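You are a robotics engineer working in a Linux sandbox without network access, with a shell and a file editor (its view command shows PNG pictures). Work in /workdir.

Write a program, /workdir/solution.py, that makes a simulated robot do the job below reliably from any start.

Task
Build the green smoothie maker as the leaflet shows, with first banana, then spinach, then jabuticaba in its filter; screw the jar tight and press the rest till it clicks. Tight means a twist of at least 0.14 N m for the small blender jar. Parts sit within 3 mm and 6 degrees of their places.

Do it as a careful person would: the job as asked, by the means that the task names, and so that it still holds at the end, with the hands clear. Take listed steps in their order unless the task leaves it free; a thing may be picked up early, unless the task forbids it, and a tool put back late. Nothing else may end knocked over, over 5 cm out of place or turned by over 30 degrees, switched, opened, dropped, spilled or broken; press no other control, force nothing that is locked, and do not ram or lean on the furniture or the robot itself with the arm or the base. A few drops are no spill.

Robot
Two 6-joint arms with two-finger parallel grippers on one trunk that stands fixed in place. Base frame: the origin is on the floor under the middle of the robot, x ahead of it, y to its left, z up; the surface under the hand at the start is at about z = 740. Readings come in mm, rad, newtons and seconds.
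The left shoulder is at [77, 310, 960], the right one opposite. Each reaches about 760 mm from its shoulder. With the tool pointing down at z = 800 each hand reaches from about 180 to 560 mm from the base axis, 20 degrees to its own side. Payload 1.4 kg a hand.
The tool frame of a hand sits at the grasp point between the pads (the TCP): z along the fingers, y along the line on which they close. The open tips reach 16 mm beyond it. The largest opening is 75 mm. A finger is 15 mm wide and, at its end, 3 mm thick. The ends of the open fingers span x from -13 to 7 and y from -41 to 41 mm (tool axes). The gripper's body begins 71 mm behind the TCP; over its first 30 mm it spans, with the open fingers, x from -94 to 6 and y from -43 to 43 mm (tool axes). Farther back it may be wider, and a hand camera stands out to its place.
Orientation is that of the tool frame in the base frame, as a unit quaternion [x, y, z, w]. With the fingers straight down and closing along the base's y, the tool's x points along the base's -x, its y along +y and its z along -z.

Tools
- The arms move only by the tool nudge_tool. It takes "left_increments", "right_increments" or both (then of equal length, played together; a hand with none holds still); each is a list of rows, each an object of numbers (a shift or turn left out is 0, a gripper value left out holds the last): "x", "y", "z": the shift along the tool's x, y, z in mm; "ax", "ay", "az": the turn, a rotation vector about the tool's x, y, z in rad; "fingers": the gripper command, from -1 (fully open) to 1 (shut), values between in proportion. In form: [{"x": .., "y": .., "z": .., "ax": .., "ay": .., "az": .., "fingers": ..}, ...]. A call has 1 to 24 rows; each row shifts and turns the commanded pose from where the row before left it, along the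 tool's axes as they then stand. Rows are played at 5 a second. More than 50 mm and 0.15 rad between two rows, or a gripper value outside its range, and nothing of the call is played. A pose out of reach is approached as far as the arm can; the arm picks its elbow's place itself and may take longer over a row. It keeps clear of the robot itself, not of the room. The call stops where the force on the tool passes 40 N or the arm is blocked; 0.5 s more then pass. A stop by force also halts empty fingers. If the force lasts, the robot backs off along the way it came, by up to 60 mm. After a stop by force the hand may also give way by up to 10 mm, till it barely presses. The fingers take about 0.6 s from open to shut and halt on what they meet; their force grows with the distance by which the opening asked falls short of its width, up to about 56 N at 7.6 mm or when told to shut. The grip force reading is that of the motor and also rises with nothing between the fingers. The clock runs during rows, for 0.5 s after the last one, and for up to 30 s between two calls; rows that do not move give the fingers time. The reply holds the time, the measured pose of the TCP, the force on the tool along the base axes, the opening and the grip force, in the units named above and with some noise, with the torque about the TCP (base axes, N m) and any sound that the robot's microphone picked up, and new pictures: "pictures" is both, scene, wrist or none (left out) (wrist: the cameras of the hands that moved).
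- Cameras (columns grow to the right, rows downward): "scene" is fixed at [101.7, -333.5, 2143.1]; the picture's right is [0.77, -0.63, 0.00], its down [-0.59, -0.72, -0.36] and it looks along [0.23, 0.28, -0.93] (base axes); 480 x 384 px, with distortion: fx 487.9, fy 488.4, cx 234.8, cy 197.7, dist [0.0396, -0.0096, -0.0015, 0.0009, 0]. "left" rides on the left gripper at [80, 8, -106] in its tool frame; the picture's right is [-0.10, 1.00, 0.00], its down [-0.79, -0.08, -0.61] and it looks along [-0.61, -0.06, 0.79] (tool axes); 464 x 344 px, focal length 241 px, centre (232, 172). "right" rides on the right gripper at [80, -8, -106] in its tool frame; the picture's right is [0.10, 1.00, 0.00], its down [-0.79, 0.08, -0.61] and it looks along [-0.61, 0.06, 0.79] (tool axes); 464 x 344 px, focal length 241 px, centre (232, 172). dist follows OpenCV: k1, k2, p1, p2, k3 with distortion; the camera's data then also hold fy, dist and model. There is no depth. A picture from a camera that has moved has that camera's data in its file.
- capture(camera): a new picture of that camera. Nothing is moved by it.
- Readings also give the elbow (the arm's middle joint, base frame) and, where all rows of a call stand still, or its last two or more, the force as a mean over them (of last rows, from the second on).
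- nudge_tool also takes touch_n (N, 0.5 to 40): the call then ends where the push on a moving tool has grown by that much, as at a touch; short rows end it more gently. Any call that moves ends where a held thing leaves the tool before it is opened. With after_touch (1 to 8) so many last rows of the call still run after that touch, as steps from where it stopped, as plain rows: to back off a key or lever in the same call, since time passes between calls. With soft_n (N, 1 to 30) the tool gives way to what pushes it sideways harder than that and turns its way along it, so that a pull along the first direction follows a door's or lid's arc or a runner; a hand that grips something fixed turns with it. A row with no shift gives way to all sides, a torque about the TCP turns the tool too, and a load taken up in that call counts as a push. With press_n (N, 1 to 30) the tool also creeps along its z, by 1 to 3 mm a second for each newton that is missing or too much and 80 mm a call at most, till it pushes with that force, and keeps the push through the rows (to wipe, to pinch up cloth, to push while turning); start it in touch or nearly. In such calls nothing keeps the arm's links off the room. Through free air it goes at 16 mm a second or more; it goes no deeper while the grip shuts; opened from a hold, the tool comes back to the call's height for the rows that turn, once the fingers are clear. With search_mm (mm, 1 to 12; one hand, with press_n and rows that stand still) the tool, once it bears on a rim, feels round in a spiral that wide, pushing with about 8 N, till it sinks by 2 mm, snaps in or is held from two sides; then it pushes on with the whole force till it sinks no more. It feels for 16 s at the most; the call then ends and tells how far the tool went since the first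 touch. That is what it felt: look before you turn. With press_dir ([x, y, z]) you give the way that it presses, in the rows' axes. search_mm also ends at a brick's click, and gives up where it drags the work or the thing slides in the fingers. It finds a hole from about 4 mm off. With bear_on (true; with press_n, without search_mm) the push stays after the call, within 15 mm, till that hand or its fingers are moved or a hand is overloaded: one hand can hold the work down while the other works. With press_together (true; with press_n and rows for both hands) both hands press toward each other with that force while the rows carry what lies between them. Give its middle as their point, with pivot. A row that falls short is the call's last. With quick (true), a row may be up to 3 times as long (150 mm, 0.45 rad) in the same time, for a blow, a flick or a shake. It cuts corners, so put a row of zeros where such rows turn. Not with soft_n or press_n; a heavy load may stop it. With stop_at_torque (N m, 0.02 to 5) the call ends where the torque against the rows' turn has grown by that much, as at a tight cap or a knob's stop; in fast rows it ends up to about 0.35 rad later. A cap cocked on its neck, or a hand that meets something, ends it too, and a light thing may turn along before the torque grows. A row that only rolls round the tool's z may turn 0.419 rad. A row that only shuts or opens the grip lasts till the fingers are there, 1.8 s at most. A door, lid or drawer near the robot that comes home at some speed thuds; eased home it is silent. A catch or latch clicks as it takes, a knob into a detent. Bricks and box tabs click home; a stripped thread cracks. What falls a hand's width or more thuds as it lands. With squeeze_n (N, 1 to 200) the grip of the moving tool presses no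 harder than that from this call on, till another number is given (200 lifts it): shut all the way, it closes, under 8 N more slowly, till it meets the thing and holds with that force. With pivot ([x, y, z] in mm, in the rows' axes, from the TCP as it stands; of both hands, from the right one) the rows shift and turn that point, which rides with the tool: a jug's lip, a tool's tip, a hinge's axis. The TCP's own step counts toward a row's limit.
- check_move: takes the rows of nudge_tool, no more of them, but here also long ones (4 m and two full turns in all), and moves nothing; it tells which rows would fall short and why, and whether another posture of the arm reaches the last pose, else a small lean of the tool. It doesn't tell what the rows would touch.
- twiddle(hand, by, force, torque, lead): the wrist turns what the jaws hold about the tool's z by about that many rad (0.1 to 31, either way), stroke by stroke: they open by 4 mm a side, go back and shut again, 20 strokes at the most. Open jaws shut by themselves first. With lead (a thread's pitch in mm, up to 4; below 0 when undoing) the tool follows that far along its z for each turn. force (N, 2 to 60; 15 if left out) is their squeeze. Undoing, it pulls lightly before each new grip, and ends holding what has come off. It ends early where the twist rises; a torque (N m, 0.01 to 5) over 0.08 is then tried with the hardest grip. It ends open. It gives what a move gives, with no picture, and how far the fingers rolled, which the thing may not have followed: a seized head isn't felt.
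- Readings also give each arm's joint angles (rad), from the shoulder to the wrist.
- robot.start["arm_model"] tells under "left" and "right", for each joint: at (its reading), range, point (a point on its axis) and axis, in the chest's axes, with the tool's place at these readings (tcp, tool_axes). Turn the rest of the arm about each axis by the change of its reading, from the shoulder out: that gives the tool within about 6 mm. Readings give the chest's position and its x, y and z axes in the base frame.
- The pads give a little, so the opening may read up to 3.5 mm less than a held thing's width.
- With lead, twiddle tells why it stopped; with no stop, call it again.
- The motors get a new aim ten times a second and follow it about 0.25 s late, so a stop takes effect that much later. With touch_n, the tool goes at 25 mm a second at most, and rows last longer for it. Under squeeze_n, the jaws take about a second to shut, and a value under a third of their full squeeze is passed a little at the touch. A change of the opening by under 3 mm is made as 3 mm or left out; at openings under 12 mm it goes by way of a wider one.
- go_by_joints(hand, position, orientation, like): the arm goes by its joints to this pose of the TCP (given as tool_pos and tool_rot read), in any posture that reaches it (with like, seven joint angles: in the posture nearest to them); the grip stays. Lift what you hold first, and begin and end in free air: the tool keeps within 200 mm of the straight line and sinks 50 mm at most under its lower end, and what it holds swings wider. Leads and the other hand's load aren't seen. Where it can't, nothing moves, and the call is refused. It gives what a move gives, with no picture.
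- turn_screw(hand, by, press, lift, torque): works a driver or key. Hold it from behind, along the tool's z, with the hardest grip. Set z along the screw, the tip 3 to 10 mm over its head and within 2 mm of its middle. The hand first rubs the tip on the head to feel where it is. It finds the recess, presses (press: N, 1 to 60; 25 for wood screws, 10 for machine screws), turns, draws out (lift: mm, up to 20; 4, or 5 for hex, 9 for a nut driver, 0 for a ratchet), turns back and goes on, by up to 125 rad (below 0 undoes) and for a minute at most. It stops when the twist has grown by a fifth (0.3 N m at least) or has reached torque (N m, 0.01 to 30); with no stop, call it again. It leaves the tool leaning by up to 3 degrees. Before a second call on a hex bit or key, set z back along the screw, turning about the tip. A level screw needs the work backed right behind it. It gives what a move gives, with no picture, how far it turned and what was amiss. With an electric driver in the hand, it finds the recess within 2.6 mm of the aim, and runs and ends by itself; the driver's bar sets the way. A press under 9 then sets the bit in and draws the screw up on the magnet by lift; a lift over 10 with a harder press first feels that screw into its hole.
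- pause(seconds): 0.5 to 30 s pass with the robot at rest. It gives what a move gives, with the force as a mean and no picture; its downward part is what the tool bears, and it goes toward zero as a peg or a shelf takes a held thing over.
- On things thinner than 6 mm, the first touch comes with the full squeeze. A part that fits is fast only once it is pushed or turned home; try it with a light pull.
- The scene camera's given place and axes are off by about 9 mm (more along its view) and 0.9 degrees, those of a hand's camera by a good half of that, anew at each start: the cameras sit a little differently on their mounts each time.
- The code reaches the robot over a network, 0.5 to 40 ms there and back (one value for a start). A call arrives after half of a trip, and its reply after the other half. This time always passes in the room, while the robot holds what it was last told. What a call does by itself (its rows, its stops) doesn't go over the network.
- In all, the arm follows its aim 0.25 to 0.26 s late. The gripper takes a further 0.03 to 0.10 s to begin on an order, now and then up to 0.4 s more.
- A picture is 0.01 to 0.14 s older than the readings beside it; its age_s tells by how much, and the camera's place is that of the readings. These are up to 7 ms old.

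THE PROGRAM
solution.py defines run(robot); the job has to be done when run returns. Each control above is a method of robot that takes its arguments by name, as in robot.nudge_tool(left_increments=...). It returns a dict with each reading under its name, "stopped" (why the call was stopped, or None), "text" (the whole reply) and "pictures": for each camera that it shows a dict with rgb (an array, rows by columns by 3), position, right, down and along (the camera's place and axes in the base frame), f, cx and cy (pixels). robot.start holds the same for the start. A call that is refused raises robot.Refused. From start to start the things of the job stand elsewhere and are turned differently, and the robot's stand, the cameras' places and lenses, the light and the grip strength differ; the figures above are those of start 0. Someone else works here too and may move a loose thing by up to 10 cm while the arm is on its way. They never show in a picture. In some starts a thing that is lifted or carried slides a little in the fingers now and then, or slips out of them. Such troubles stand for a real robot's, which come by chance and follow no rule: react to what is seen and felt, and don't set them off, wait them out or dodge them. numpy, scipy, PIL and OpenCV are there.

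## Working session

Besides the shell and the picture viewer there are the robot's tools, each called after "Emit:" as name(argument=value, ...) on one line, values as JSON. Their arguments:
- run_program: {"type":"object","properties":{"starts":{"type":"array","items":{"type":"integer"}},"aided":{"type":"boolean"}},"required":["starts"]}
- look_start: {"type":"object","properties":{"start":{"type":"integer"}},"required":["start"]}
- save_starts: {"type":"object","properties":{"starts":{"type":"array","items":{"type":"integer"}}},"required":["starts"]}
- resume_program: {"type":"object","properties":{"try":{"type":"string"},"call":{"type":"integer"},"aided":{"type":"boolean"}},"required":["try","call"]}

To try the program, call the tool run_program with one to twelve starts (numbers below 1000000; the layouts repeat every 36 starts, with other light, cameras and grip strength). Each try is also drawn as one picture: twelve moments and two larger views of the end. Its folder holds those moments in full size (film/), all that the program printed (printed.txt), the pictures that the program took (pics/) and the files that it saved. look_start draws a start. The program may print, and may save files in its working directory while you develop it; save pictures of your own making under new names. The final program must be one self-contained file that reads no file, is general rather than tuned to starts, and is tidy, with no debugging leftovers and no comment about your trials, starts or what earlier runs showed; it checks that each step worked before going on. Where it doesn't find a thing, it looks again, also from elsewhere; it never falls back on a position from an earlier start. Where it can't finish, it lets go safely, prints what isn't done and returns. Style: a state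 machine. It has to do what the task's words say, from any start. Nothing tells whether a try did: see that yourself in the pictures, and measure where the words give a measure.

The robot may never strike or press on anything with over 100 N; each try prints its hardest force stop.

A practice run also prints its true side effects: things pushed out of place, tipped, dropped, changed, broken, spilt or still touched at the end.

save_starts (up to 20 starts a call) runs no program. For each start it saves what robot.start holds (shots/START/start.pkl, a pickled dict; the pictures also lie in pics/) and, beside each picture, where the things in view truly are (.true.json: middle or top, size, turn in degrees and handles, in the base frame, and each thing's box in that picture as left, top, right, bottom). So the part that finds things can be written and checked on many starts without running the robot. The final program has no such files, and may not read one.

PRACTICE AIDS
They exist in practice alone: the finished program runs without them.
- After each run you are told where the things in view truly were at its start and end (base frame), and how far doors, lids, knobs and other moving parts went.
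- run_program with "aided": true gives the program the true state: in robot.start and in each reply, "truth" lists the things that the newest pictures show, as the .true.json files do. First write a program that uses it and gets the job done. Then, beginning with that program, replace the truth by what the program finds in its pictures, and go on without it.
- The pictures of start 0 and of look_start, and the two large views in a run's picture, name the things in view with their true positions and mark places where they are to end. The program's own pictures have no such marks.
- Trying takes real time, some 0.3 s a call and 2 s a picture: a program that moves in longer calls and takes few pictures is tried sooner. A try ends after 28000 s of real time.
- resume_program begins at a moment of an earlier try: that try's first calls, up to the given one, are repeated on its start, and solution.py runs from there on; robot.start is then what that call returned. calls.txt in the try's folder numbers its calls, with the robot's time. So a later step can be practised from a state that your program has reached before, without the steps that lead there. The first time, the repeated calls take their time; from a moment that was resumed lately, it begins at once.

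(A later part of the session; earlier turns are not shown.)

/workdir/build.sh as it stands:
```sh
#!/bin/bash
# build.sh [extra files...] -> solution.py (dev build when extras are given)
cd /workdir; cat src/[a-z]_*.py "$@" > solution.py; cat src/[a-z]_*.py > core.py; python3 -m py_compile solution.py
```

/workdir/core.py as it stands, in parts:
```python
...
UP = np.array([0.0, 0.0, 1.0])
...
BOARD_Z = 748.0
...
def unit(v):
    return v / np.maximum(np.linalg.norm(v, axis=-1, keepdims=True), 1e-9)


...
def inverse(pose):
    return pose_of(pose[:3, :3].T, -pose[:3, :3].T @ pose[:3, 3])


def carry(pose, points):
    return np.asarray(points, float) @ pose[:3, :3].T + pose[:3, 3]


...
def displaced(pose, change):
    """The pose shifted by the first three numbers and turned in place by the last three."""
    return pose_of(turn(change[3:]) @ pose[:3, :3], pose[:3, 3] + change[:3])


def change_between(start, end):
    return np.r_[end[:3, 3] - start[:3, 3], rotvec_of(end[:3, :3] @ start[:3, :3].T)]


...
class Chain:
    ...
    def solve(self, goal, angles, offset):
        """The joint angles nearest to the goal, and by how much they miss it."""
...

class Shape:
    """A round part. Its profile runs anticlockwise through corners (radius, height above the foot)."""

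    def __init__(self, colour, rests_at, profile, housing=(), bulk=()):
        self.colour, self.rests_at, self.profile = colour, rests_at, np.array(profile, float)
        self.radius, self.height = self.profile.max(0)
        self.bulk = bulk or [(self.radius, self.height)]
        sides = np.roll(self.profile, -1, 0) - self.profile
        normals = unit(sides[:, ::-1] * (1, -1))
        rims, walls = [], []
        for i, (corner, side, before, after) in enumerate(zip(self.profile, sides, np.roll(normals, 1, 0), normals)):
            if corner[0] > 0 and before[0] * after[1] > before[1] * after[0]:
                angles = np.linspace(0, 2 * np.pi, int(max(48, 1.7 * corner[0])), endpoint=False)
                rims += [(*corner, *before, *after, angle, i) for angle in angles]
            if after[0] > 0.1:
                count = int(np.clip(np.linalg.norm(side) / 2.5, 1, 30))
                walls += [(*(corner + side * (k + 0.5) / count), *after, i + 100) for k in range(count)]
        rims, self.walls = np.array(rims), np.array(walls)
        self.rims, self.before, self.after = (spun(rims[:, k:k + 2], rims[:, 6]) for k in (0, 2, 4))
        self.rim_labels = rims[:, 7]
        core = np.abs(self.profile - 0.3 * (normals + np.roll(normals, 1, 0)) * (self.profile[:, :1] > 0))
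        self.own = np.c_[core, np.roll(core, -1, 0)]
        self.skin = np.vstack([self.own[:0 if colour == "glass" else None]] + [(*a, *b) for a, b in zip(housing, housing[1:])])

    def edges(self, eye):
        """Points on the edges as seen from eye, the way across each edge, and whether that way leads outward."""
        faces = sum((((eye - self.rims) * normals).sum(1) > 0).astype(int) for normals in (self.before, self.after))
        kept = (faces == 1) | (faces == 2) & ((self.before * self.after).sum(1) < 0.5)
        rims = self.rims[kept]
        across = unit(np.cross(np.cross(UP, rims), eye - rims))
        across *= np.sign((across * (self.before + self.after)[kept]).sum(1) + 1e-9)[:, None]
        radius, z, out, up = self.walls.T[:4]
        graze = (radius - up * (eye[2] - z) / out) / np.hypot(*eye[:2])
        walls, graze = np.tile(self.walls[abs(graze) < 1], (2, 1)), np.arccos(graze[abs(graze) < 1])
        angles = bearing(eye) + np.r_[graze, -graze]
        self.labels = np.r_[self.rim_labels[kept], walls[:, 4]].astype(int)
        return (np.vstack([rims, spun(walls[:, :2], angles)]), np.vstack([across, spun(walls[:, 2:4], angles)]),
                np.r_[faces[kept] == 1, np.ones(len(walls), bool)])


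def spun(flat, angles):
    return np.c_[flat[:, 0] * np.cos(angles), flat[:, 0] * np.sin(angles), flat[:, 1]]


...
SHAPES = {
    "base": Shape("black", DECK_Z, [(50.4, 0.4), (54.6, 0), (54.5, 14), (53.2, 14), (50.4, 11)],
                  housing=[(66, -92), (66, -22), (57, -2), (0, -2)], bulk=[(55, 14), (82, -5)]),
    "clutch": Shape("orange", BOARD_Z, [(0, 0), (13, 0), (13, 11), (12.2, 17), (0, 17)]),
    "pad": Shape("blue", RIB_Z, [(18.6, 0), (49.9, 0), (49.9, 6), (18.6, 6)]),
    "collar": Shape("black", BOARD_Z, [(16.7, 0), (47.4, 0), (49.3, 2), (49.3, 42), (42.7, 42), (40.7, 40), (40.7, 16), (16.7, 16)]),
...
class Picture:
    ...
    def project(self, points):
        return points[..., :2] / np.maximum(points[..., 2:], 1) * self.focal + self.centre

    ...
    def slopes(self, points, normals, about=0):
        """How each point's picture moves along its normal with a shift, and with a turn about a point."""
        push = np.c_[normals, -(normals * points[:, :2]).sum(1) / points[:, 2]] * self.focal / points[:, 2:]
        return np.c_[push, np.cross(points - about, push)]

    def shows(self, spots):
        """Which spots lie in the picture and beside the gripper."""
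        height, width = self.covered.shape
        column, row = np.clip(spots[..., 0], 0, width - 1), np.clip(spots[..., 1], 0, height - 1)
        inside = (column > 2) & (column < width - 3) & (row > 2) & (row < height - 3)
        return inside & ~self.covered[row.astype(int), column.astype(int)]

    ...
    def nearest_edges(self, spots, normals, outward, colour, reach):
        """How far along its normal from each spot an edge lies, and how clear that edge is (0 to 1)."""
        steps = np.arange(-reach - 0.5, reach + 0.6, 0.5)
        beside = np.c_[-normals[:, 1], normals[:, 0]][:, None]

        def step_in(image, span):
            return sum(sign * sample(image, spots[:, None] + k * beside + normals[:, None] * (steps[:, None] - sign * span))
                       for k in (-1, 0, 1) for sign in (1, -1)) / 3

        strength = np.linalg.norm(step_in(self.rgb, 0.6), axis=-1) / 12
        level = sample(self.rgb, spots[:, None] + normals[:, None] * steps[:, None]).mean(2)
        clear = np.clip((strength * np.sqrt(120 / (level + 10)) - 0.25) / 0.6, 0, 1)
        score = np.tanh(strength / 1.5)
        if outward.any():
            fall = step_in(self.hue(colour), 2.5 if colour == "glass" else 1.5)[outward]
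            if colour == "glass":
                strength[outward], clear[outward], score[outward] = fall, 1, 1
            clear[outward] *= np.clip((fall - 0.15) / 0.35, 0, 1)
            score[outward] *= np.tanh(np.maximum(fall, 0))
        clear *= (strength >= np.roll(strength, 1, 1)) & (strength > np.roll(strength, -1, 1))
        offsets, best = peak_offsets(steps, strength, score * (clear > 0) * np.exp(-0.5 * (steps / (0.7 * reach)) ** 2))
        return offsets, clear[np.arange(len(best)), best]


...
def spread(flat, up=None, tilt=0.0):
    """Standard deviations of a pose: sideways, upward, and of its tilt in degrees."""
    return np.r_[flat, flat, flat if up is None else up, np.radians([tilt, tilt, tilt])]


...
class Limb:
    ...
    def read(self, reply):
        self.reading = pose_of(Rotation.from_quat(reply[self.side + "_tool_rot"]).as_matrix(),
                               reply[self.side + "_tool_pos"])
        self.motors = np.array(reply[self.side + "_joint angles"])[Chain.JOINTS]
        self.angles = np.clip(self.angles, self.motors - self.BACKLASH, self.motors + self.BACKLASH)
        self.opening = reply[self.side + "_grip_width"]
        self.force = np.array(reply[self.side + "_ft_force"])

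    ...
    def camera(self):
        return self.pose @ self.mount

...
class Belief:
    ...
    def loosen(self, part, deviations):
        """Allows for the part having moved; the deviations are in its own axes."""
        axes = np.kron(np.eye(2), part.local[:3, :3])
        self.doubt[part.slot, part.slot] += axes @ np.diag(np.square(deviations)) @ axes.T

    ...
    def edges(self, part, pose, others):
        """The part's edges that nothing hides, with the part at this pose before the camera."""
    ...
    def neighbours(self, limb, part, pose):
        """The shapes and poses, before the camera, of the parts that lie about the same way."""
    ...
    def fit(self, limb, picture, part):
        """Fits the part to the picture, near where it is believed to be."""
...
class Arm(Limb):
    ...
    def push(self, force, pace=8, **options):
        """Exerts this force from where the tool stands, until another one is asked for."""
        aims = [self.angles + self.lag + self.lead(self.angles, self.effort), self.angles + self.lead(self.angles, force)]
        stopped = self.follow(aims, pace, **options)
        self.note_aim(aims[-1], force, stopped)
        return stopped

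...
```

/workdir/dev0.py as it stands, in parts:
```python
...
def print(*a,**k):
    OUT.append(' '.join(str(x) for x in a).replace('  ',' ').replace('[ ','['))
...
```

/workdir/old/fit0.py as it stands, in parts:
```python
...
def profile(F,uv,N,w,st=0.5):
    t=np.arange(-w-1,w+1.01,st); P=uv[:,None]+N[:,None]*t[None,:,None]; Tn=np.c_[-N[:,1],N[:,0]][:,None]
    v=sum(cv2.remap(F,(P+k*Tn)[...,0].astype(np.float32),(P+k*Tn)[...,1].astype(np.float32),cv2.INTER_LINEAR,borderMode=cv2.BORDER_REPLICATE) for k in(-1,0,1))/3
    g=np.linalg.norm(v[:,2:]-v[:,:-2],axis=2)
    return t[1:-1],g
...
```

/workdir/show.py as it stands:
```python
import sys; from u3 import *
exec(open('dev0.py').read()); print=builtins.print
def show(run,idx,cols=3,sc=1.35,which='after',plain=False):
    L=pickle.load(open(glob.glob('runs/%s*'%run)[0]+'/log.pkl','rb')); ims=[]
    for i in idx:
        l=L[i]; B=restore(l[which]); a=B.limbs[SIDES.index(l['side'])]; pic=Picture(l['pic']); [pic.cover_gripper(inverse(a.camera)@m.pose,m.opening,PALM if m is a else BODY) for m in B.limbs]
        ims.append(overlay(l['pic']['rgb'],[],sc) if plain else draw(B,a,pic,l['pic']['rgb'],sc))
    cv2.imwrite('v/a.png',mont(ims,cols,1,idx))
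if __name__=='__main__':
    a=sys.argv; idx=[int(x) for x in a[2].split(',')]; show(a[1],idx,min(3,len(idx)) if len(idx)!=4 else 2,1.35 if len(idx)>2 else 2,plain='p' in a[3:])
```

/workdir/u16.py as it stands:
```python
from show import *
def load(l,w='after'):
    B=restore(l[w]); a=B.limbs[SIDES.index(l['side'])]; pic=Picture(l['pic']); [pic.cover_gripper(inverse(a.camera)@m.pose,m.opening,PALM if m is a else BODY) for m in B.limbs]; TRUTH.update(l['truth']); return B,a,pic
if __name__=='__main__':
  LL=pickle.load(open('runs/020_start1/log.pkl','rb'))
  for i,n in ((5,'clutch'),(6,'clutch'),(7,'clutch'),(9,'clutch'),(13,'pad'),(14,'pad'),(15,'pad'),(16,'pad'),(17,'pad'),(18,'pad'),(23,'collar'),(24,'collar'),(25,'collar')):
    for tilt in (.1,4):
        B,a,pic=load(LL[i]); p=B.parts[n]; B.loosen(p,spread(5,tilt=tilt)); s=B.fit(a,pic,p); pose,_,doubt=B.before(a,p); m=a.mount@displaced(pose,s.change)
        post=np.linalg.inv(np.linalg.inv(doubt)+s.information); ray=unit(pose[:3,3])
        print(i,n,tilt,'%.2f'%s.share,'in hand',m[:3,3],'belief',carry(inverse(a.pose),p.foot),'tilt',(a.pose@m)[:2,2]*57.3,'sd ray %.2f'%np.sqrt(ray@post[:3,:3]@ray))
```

View /workdir/v/a.png

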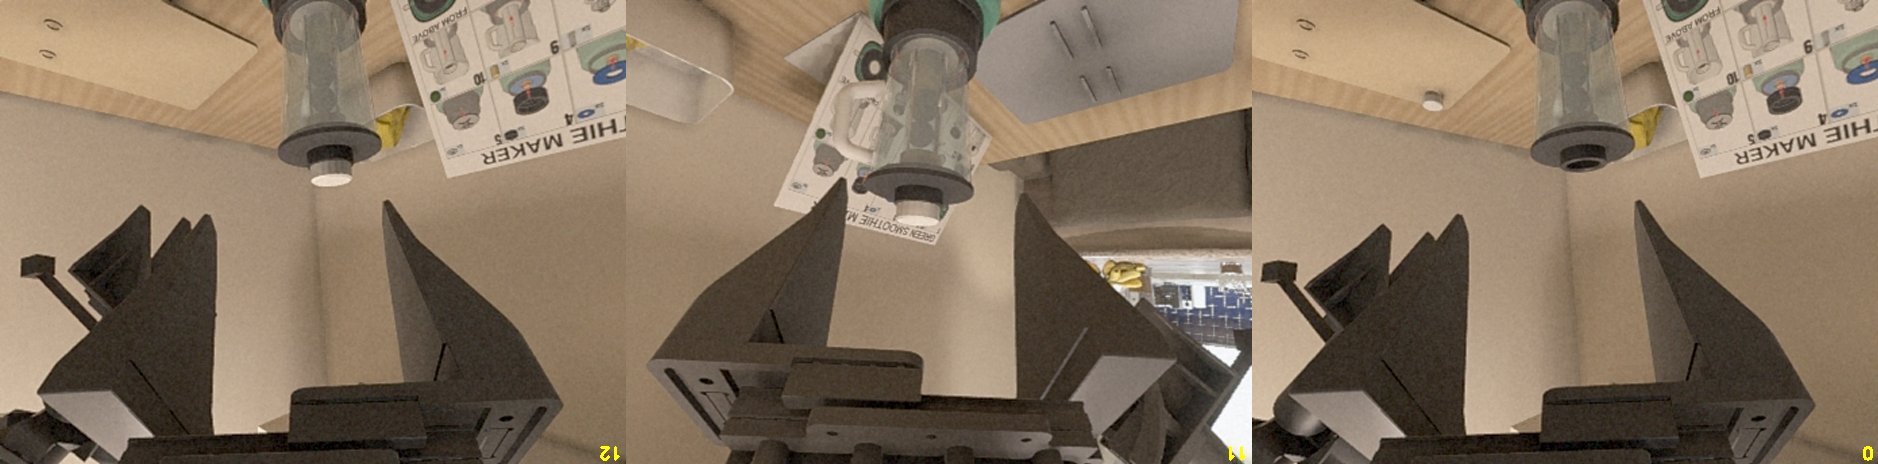

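```bash
cd /workdir && grep -n "^look" runs/021_start1/log.txt | cut -c1-150 | head -8; grep -n "^look" runs/024_start1/log.txt | cut -c1-150; cat > u20.py <<'E'
from u16 import *
def crop(l,name,z,r,extra=None,W=520,w='after'):
    B,a,pic=load(l,w); p=B.parts[name]; c=carry(inverse(a.camera)@p.pose,UP*z); uv=pic.project(c); sc=W/(2*r*241/c[2])
    M=np.array([[-sc,0,W/2+sc*uv[0]],[0,-sc,W*.4+sc*uv[1]]]); rgb=l['pic']['rgb']; rgb=(255*(rgb/255.)**.75).astype(np.uint8)
    im=cv2.warpAffine(np.ascontiguousarray(rgb[...,::-1]),M,(W,int(W*.8)),flags=cv2.INTER_CUBIC)
    if extra is not None:
        for u in pic.project(carry(inverse(a.camera)@p.pose,extra(carry(inverse(p.pose),a.camera[:3,3]))))@M[:,:2].T+M[:,2]: cv2.circle(im,(int(u[0]*8),int(u[1]*8)),8,(0,0,255),-1,cv2.LINE_AA,3)
    return im
def logs(run): return pickle.load(open(glob.glob('runs/%s*'%run)[0]+'/log.pkl','rb'))
def sheet(ims,n=3):
    while len(ims)%n: ims.append(ims[0]*0)
    cv2.imwrite('v/a.png',np.vstack([np.hstack(ims[k:k+n]) for k in range(0,len(ims),n)]))
if __name__=='__main__':
    A=logs('021'); J=logs('024')
    sheet([crop(A[2],'base',-40,110),crop(A[3],'base',-40,110),crop(logs('032')[0],'base',-40,110),crop(J[1],'jar',75,130),crop(J[2],'jar',75,130),crop(J[4],'jar',75,130)])
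E
python3 u20.py
```

```text
1:look0 #7 l clut 0.76 pad 0.54 impe 0.67 gask 0.69 lid 0.69
2:look1 #8 r base 0.82 jar 0.32 bana 0.61 spin 0.90 jabu 0.90
3:look2 #11 l base 0.78 jar 0.28 lid 0.75
5:look3 #14 r base 0.78 clut 0.74 pad 0.71 impe 0.62 gask 0.64 lid 0.72
7:look4 #17 l clut 0.64 pad 0.68 coll 0.87 impe 0.39 gask 0.63
8:look5 #20 l clut 0.64 [-1. -0.5 -1.4]
9:look6 #24 l clut 0.57 [0.2 -0.4 -1.6]
12:look7 #28 l clut 0.59 [2.8 -1.3 -2. ]
1:look0 #194 l base 0.72 [2.9 -0.8 8.3] coll 0.72 [-1.2 0.8 1.1]
2:look1 #197 r jar 0.38 filt 0.69 cap 0.46
3:look2 #200 r base 0.70 coll 0.65 jar 0.47 filt 0.65 cap 0.51
4:look3 #203 r base 0.73 coll 0.70 jar 0.33 cap 0.45
5:look4 #206 r base 0.75 coll 0.88 jar 0.41 cap 0.45
6:look5 #209 r jar 0.43
```

View /workdir/v/a.png

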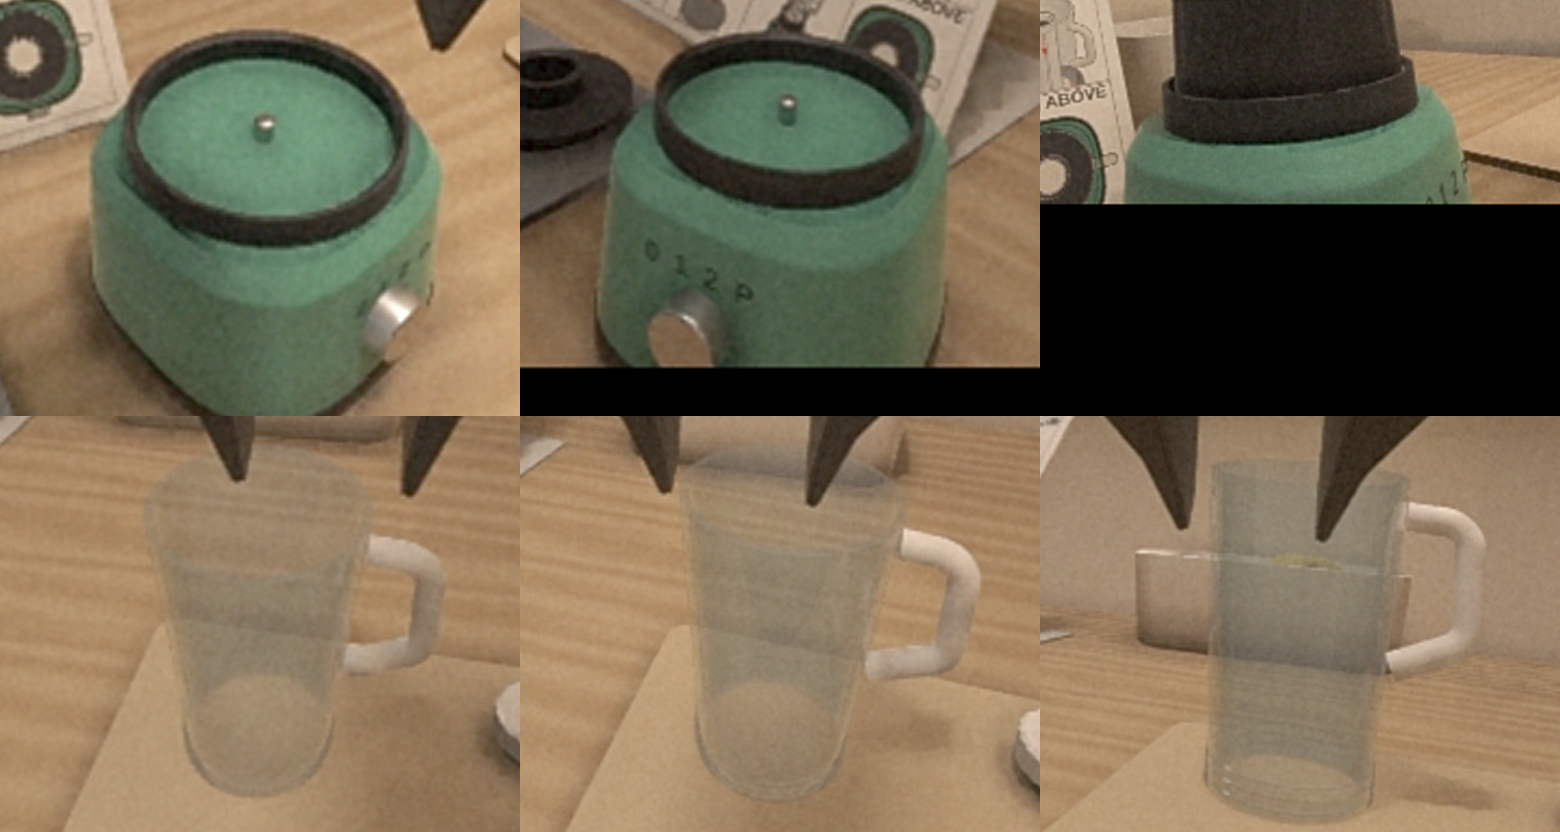

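```bash
cd /workdir && python3 - <<'E'
import re
s=open('src/b_shapes.py').read()
old=s[s.index('class Shape:'):s.index('    def edges(self, eye):')]
new='''class Shape:
    """A round part. Each of its profiles runs anticlockwise through corners (radius, height above the foot)."""

    def __init__(self, colour, rests_at, *profiles, housing=(), bulk=()):
        self.colour, self.rests_at = colour, rests_at
        self.profile = corners = np.vstack(profiles).astype(float)
        self.radius, self.height = corners.max(0)
        self.bulk = bulk or [(self.radius, self.height)]
        following = np.concatenate(np.split(np.arange(len(corners)), np.cumsum([len(p) for p in profiles[:-1]], dtype=int)))
        following = np.concatenate([np.roll(ring, -1) for ring in
                                    np.split(np.arange(len(corners)), np.cumsum([len(p) for p in profiles])[:-1])])
        self.following = following
        sides = corners[following] - corners
        normals = unit(sides[:, ::-1] * (1, -1))
        earlier = normals[np.argsort(following)]
        rims, walls = [], []
        for i, (corner, side, before, after) in enumerate(zip(corners, sides, earlier, normals)):
            if corner[0] > 0 and before[0] * after[1] > before[1] * after[0]:
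                angles = np.linspace(0, 2 * np.pi, int(max(48, 1.7 * corner[0])), endpoint=False)
                rims += [(*corner, *before, *after, angle, i) for angle in angles]
            if after[0] > 0.1:
                count = int(np.clip(np.linalg.norm(side) / 2.5, 1, 30))
                walls += [(*(corner + side * (k + 0.5) / count), *after, i + 100) for k in range(count)]
        rims, self.walls = np.array(rims), np.array(walls)
        self.rims, self.before, self.after = (spun(rims[:, k:k + 2], rims[:, 6]) for k in (0, 2, 4))
        self.rim_labels = rims[:, 7]
        core = np.abs(corners - 0.3 * (normals + earlier) * (corners[:, :1] > 0))
        self.own = np.c_[core, core[following]]
        self.skin = np.vstack([self.own[:0 if colour == "glass" else None]] + [(*a, *b) for a, b in zip(housing, housing[1:])])

'''
new=new.replace('''        following = np.concatenate(np.split(np.arange(len(corners)), np.cumsum([len(p) for p in profiles[:-1]], dtype=int)))\n''','')
s=s.replace(old,new)
s=re.sub(r'    "filter": .*\n','''    "filter": Shape("white", BOARD_Z, [(16.4, 0), (30.4, 0), (30.4, 17), (16.4, 17)],
                    [(16.4, 125), (20.6, 125), (20.6, 139), (19, 139), (16.4, 136)]),\n''',s)
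s=re.sub(r'    "cap": .*\n','''    "cap": Shape("white", BOARD_Z, [(0, 0), (14, 0), (16.7, 2.5), (16.7, 13), (20.8, 13), (20.8, 26.8), (19.6, 28), (0, 28)]),\n''',s)
open('src/b_shapes.py','w').write(s)
s=open('src/c_vision.py').read()
s=s.replace('''            clear[outward] *= np.clip((fall - 0.15) / 0.35, 0, 1)
            score[outward] *= np.tanh(np.maximum(fall, 0))
''','''            least = 0.6 if colour == "white" else 0
            clear[outward] *= np.clip((fall - 0.15) / 0.35, least, 1)
            score[outward] *= np.maximum(np.tanh(fall), least)
''')
open('src/c_vision.py','w').write(s)
E
./build.sh; cat devlib.py | head -20
cat > ba2.py <<'E'
# per-part dimension refinement on logged looks: free pose per look, anchors on max radius / height
from u20 import *
import core
def remake(S,pr):
    cuts=[i+1 for i,f in enumerate(S.following) if f<i][:-1]
    return Shape(S.colour,S.rests_at,*np.split(pr,cuts),bulk=S.bulk)
def refine(name,views,fix=(),iters=8,sd=1.0):
    S=SHAPES[name]; V=[]
    for l in views:
        B,a,pic=load(l); p=B.parts[name]
        if not p.found: continue
        p.shape=S; B.loosen(p,spread(2.5,tilt=1.5)); s=B.fit(a,pic,p); pose,_,d=B.before(a,p); V.append([B,a,pic,p,displaced(pose,s.change),pose,np.linalg.inv(d),s.share])
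    print('shares before',[round(v[7],2) for v in V]); V=[v for v in V if v[7]>.2]; pr0=S.profile.copy()
    for it in range(iters):
        n=len(S.profile); N=2*n+6*len(V); H=np.zeros((N,N)); b=np.zeros(N); st={}
        for k,(B,a,pic,p,M,M0,W,_) in enumerate(V):
            p.shape=S; X,A,O=B.edges(p,M,B.neighbours(a,p,M)); lab=B.labels; ok=pic.shows(pic.project(X)); X,A,O,lab=X[ok],A[ok],O[ok],lab[ok]
            reach=3 if it<3 else 2; Nn=pic.normals(X,A); t,c=pic.nearest_edges(pic.project(X),Nn,O,S.colour,reach); w=c*np.where(O,1,.5)/(1+(t/(.25*reach+.3))**2)**2
            J=pic.slopes(X,Nn,M[:3,3]); push=J[:,:3]@M[:3,:3]; loc=carry(inverse(M),X); g=(push*unit(loc*(1,1,0))).sum(1); D=np.zeros((len(X),N)); D[:,2*n+6*k:2*n+6*k+6]=J
            for i,L_ in enumerate(lab):
                if L_<100: D[i,2*L_]=g[i]; D[i,2*L_+1]=push[i,2]
                else:
                    i0=L_-100; i1=S.following[i0]; f=(loc[i,2]-S.profile[i0,1])/(S.profile[i1,1]-S.profile[i0,1]); D[i,2*i0]=g[i]*(1-f); D[i,2*i1]=g[i]*f
                st.setdefault(L_,[]).append(w[i]/(1 if O[i] else .5))
            H+=D.T*w@D; b+=D.T*w@t; sl=slice(2*n+6*k,2*n+6*k+6); H[sl,sl]+=W; b[sl]-=W@change_between(M0,M); V[k][7]=w.sum()/np.where(O,1,.5).sum()
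        d=np.ones(2*n)/sd**2
        for i,(r,z) in enumerate(pr0):
            if r==0 or i in fix: d[2*i]=1e6
            if z in (0,pr0[:,1].max()): d[2*i+1]=1e6
            j=S.following[i]
            for c_ in (0,1):
                if pr0[i,c_]==pr0[j,c_]: e=np.zeros(N); e[2*i+c_]=1; e[2*j+c_]=-1; H+=1e3*np.outer(e,e)
        H[np.arange(2*n),np.arange(2*n)]+=d; b[:2*n]+=d*(pr0-S.profile).ravel(); x=np.linalg.solve(H,b)
        S=remake(S,np.abs(S.profile+x[:2*n].reshape(-1,2)).round(2))
        for k,v in enumerate(V): v[4]=displaced(v[4],x[2*n+6*k:2*n+6*k+6])
    print(name,[tuple(x) for x in S.profile.round(1).tolist()]); print(' shares',[round(v[7],2) for v in V]); print(' ',' '.join('%d:%d,%.2f'%(k,len(v),np.mean(v)) for k,v in sorted(st.items()) if len(v)>15))
    print('  ray shift',[round(float(unit(v[5][:3,3])@(v[4]-v[5])[:3,3]),1) for v in V])
if __name__=='__main__':
    A=logs('037'); refine('cap',[A[i] for i in (1,2,3,4,5,6,7,8,10,12)],fix=(4,5))
    F=logs('033'); G=logs('035'); J=logs('024'); refine('filter',[F[i] for i in (1,2,3,4,5,6,7,8,11,13)]+J[1:3]+G[:2],fix=(1,2))
    Ld=logs('036'); refine('lid',Ld[1:]+[A[i] for i in (0,6,8,11)],fix=(4,5))
E
python3 ba2.py
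```

```text
from core import *
import pickle,glob
from mont import mont
np.set_printoptions(precision=2,suppress=True,linewidth=180)
NAMES={'green motor base':'base','jar pad':'pad','impeller plate':'impeller','gasket':'gasket','filter tube':'filter','banana chunk':'banana','frozen spinach ball':'spinach','frozen jabuticaba':'jabuticaba','drive clutch':'clutch','jar collar':'collar','small blender jar':'jar','black jar lid':'lid','filler cap':'cap'}
def true_places(things):
    out={}
    for t in things:
        if t['name'] in NAMES:
            n=NAMES[t['name']]; p=np.array([*t['centre'][:2],t['foot_top_z'][0]],float); a=np.radians(t['yaw'])
            if n=='base': p+=4*heading(a+np.pi/2)
            if n=='jar': p-=19*heading(a)
            out[n]=p
    return out
def overlay(rgb,spots,sc=2,cols=None):
    im=cv2.resize((255*(rgb[:,:,::-1]/255.)**.65).astype(np.uint8),None,fx=sc,fy=sc,interpolation=cv2.INTER_CUBIC)
    for i,u in enumerate(spots): cv2.circle(im,tuple(np.round((np.clip(u,-99,999)+.5)*sc-.5).astype(int)),1,(0,255,0) if cols is None else cols[i],-1)
    return cv2.rotate(im,cv2.ROTATE_180)
shares before [np.float64(0.75), np.float64(0.43), np.float64(0.35), np.float64(0.4), np.float64(0.6), np.float64(0.36), np.float64(0.59), np.float64(0.28), np.float64(0.62), np.float64(0.81)]
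cap [(0.0, 0.0), (13.4, 0.0), (16.8, 1.7), (16.8, 12.2), (20.8, 12.2), (20.8, 26.3), (19.2, 28.0), (0.0, 28.0)]
 shares [np.float64(0.8), np.float64(0.68), np.float64(0.4), np.float64(0.38), np.float64(0.53), np.float64(0.34), np.float64(0.55), np.float64(0.38), np.float64(0.58), np.float64(0.82)]
  1:101,0.58 2:162,0.40 4:174,0.46 5:43,0.74 6:156,0.55 102:48,0.45 104:67,0.53
  ray shift [-1.1, -1.1, 1.4, 2.1, 3.8, 2.9, 3.4, -3.0, 3.0, 2.9]
shares before [np.float64(0.5), np.float64(0.68), np.float64(0.52), np.float64(0.35), np.float64(0.2), np.float64(0.33), np.float64(0.54), np.float64(0.38), np.float64(0.28), np.float64(0.4), np.float64(0.52), np.float64(0.54), np.float64(0.17), np.float64(0.15)]
filter [(15.8, 0.0), (30.4, 0.0), (30.4, 16.7), (15.8, 16.7), (15.9, 125.0), (20.9, 125.0), (21.0, 139.0), (18.5, 139.0), (15.9, 136.1)]
 shares [np.float64(0.64), np.float64(0.79), np.float64(0.54), np.float64(0.37), np.float64(0.36), np.float64(0.6), np.float64(0.49), np.float64(0.46), np.float64(0.45), np.float64(0.68), np.float64(0.74)]
  0:33,0.11 1:71,0.56 2:170,0.71 3:151,0.67 4:86,0.55 5:241,0.36 6:393,0.73 7:137,0.65 8:52,0.70 101:36,0.57 105:76,0.53
  ray shift [-1.8, 0.1, -0.1, 0.8, 0.3, 3.0, 0.1, -1.0, 1.3, -1.7, -2.0]
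shares before [np.float64(0.81), np.float64(0.38), np.float64(0.29), np.float64(0.73), np.float64(0.8), np.float64(0.79), np.float64(0.79), np.float64(0.76), np.float64(0.79), np.float64(0.76), np.float64(0.83), np.float64(0.78), np.float64(0.75), np.float64(0.73)]
lid [(17.1, 0.0), (43.6, 0.0), (47.7, 3.7), (47.7, 8.0), (52.7, 8.0), (52.7, 13.0), (23.8, 13.0), (23.8, 27.0), (18.1, 27.0), (17.1, 26.1)]
 shares [np.float64(0.83), np.float64(0.42), np.float64(0.35), np.float64(0.79), np.float64(0.84), np.float64(0.83), np.float64(0.82), np.float64(0.81), np.float64(0.82), np.float64(0.8), np.float64(0.88), np.float64(0.82), np.float64(0.82), np.float64(0.75)]
  0:20,0.88 1:218,0.83 2:43,0.77 4:443,0.72 5:950,0.76 7:488,0.71 8:153,0.71 9:78,0.51 101:44,0.78 104:27,0.72 106:109,0.53
  ray shift [0.5, -3.0, -1.0, 0.2, 1.6, -0.3, 1.4, -0.2, 0.8, 1.3, 2.7, -1.5, -0.9, 1.1]
```

```bash
cd /workdir && df -h . | tail -1 && du -sh runs && ls runs/037_start1/pics | head -8 && grep -h "squeeze_n" runs/02[1-5]_start1/log.txt runs/03[3-7]_start1/log.txt | cut -c1-150; grep -h "heard" runs/02[1-5]_start1/log.txt runs/03[1-7]_start1/log.txt | sed 's/.*|/|/' | sort | uniq -c; grep -h "tw " runs/031_start1/log.txt runs/032_start1/log.txt | cut -c1-150; python3 - <<'E'
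import pickle
L=pickle.load(open('/workdir/runs/009_start1/log.pkl','rb')); print([(l['side'][0],l['tag'],l['p']) for l in L], L[0].keys())
E
```

```text
/dev/vda        252G  2.9G   79G   4% /
704M	runs
696_left.json
696_left.png
699_left.json
699_left.png
702_right.json
702_right.png
705_right.json
705_right.png
  #25 t31 l {'squeeze_n': 40} f [1.5 -0.4 0.6] tq [0.0, 0.07, -0.01] w 23.5 gf 34.7 p [338.7 221.6 780.5] | 
  #62 t89 l {'squeeze_n': 14} f [0.7 0.1 0.3] tq [0.01, -0.02, 0.02] w 30.1 gf 12.2 p [465.6 352.7 783.9] | 
  #88 t125 l {'squeeze_n': 50} f [-0.8 -0.2 1.2] tq [0.03, 0.03, 0.03] w 8.5 gf 43.8 p [573.2 341.3 801.4] | 
  #134 t200 l {'squeeze_n': 50} f [-0.6 -0.2 1.2] tq [-0.01, 0.07, 0.01] w 12.7 gf 47.9 p [347.5 365.9 788.1] | 
  #174 t266 l {'squeeze_n': 12} f [0.8 0. 0.2] tq [0.02, 0.04, 0.01] w 7.8 gf 27.5 p [445.9 209.1 779.9] | 
  #221 t324 r {'squeeze_n': 200} f [0. -0.3 0.3] tq [0.04, 0.0, -0.01] w 5.1 gf 57.5 p [541.5 -196.5 898.6] | 
  #389 t637 r {'squeeze_n': 30} f [0.4 0.2 -0.4] tq [0.0, -0.03, -0.03] w 40.5 gf 28.1 p [448.8 -384.6 891.9] | 
  #489 t745 r {'squeeze_n': 3.5} f [0.1 0.3 0.7] tq [0.01, -0.02, 0.05] w 26.9 gf 7.5 p [334.6 -213.2 786.4] | 
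  #523 t799 r {'squeeze_n': 3.5} f [0.  1.3 -0.1] tq [0.0, 0.04, -0.04] w 27.6 gf 6.5 p [333.2 -294.4 773.3] | 
  #557 t851 r {'squeeze_n': 3.5} f [0.3 -0.7 0.1] tq [0.03, 0.02, 0.03] w 25.5 gf 7.1 p [329.8 -379.8 773.4] | 
  #591 t902 l {'squeeze_n': 50} f [0.2 0.1 1.1] tq [-0.06, 0.06, -0.01] w 46.7 gf 45.8 p [559.5 244.4 792.6] | 
  #638 t964 r {'squeeze_n': 50} f [0.1 0.5 0.5] tq [-0.04, -0.01, -0.03] w 40.2 gf 45.9 p [544.2 -386.8 777.2] | 
      1 | heard: pop
      4 | heard: snap
      1 | heard: thud
0 tw 0.01 [-1.5 -2.4 5.7]
1 tw 0.04 [-1.9 -2.  5.8]
2 tw 0.03 [-1.3 -2.6 4.5]
3 tw 0.06 [-0.7 -2.  6.2]
4 tw 0.02 [-1.1 -2.8 5.9]
tw 0.04 jar -9 tilt 0 coll -117 rel 108 [6. 48.] base -78
1 miss [-0.9 0.2 -0.1] -1.0 tw 0.17 L -0.01 jar -15 tilt 0 coll -117 rel 102 [6. 48.] base -78
2 miss [-1.3 -0.6 -0.1] -1.3 tw 0.11 L -0.01 jar -20 tilt 0 coll -117 rel 97 [6. 48.] base -78
3 miss [-0.8 -0.6 -0.2] -1.3 tw -0.01 L -0.06 jar -25 tilt 0 coll -117 rel 92 [6. 48.] base -78
4 miss [-0.6 -1.2 -0.4] -1.7 tw 0.21 L -0.04 jar -29 tilt 0 coll -117 rel 88 [6. 48.] base -78
5 miss [-0.6 -1.5 -0.4] -1.7 tw 0.25 L -0.05 jar -34 tilt 0 coll -118 rel 84 [6. 48.] base -78
6 miss [-0.2 -1.8 -0.8] -1.9 tw 0.37 L -0.02 jar -38 tilt 0 coll -118 rel 80 [6. 48.] base -78
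7 miss [-0.9 -2.4 -0.6] -2.3 tw 0.47 L 0.01 jar -42 tilt 0 coll -118 rel 76 [6. 48.] base -78
8 miss [-2.1 -2.7 -0.7] -2.6 tw 0.72 L -0.08 jar -45 tilt 0 coll -121 rel 76 [6. 48.] base -78
9 miss [-3.5 -2.6 -1.1] -2.8 tw 0.69 L -0.05 jar -48 tilt 0 coll -124 rel 76 [6. 48.] base -78
10 miss [-6.4 -2.8 -1. ] -2.6 tw 0.72 L -0.04 jar -50 tilt 0 coll -125 rel 75 [6. 48.] base -78
11 miss [-1.5 -4. -0.8] -2.4 tw 0.58 L -0.02 jar -60 tilt 0 coll -136 rel 76 [6. 48.] base -78
12 miss [-0.9 -3.2 -0.8] -2.5 tw 0.63 L -0.03 jar -66 tilt 0 coll -142 rel 76 [6. 48.] base -78
[('r', 's0', array([ 330.1, -302.1, 1010.2])), ('l', 's0', array([329.8, 300.9, 998.4])), ('l', 's1', array([398.5, 300.7, 960.3])), ('l', 's2', array([438. ,  99.9, 990.8])), ('l', 's3', array([299.7, 289.8, 899.3])), ('l', None, array([299.9, 329.1, 999.2])), ('r', 's1', array([ 450.5, -301.2, 1010.2])), ('r', 's2', array([438.1, -70.1, 990.5])), ('r', 's3', array([ 340. , -300.4,  949.2]))] dict_keys(['tag', 'side', 'pic', 'p', 'R', 'q', 'w', 'cp', 'f', 'cR'])
```

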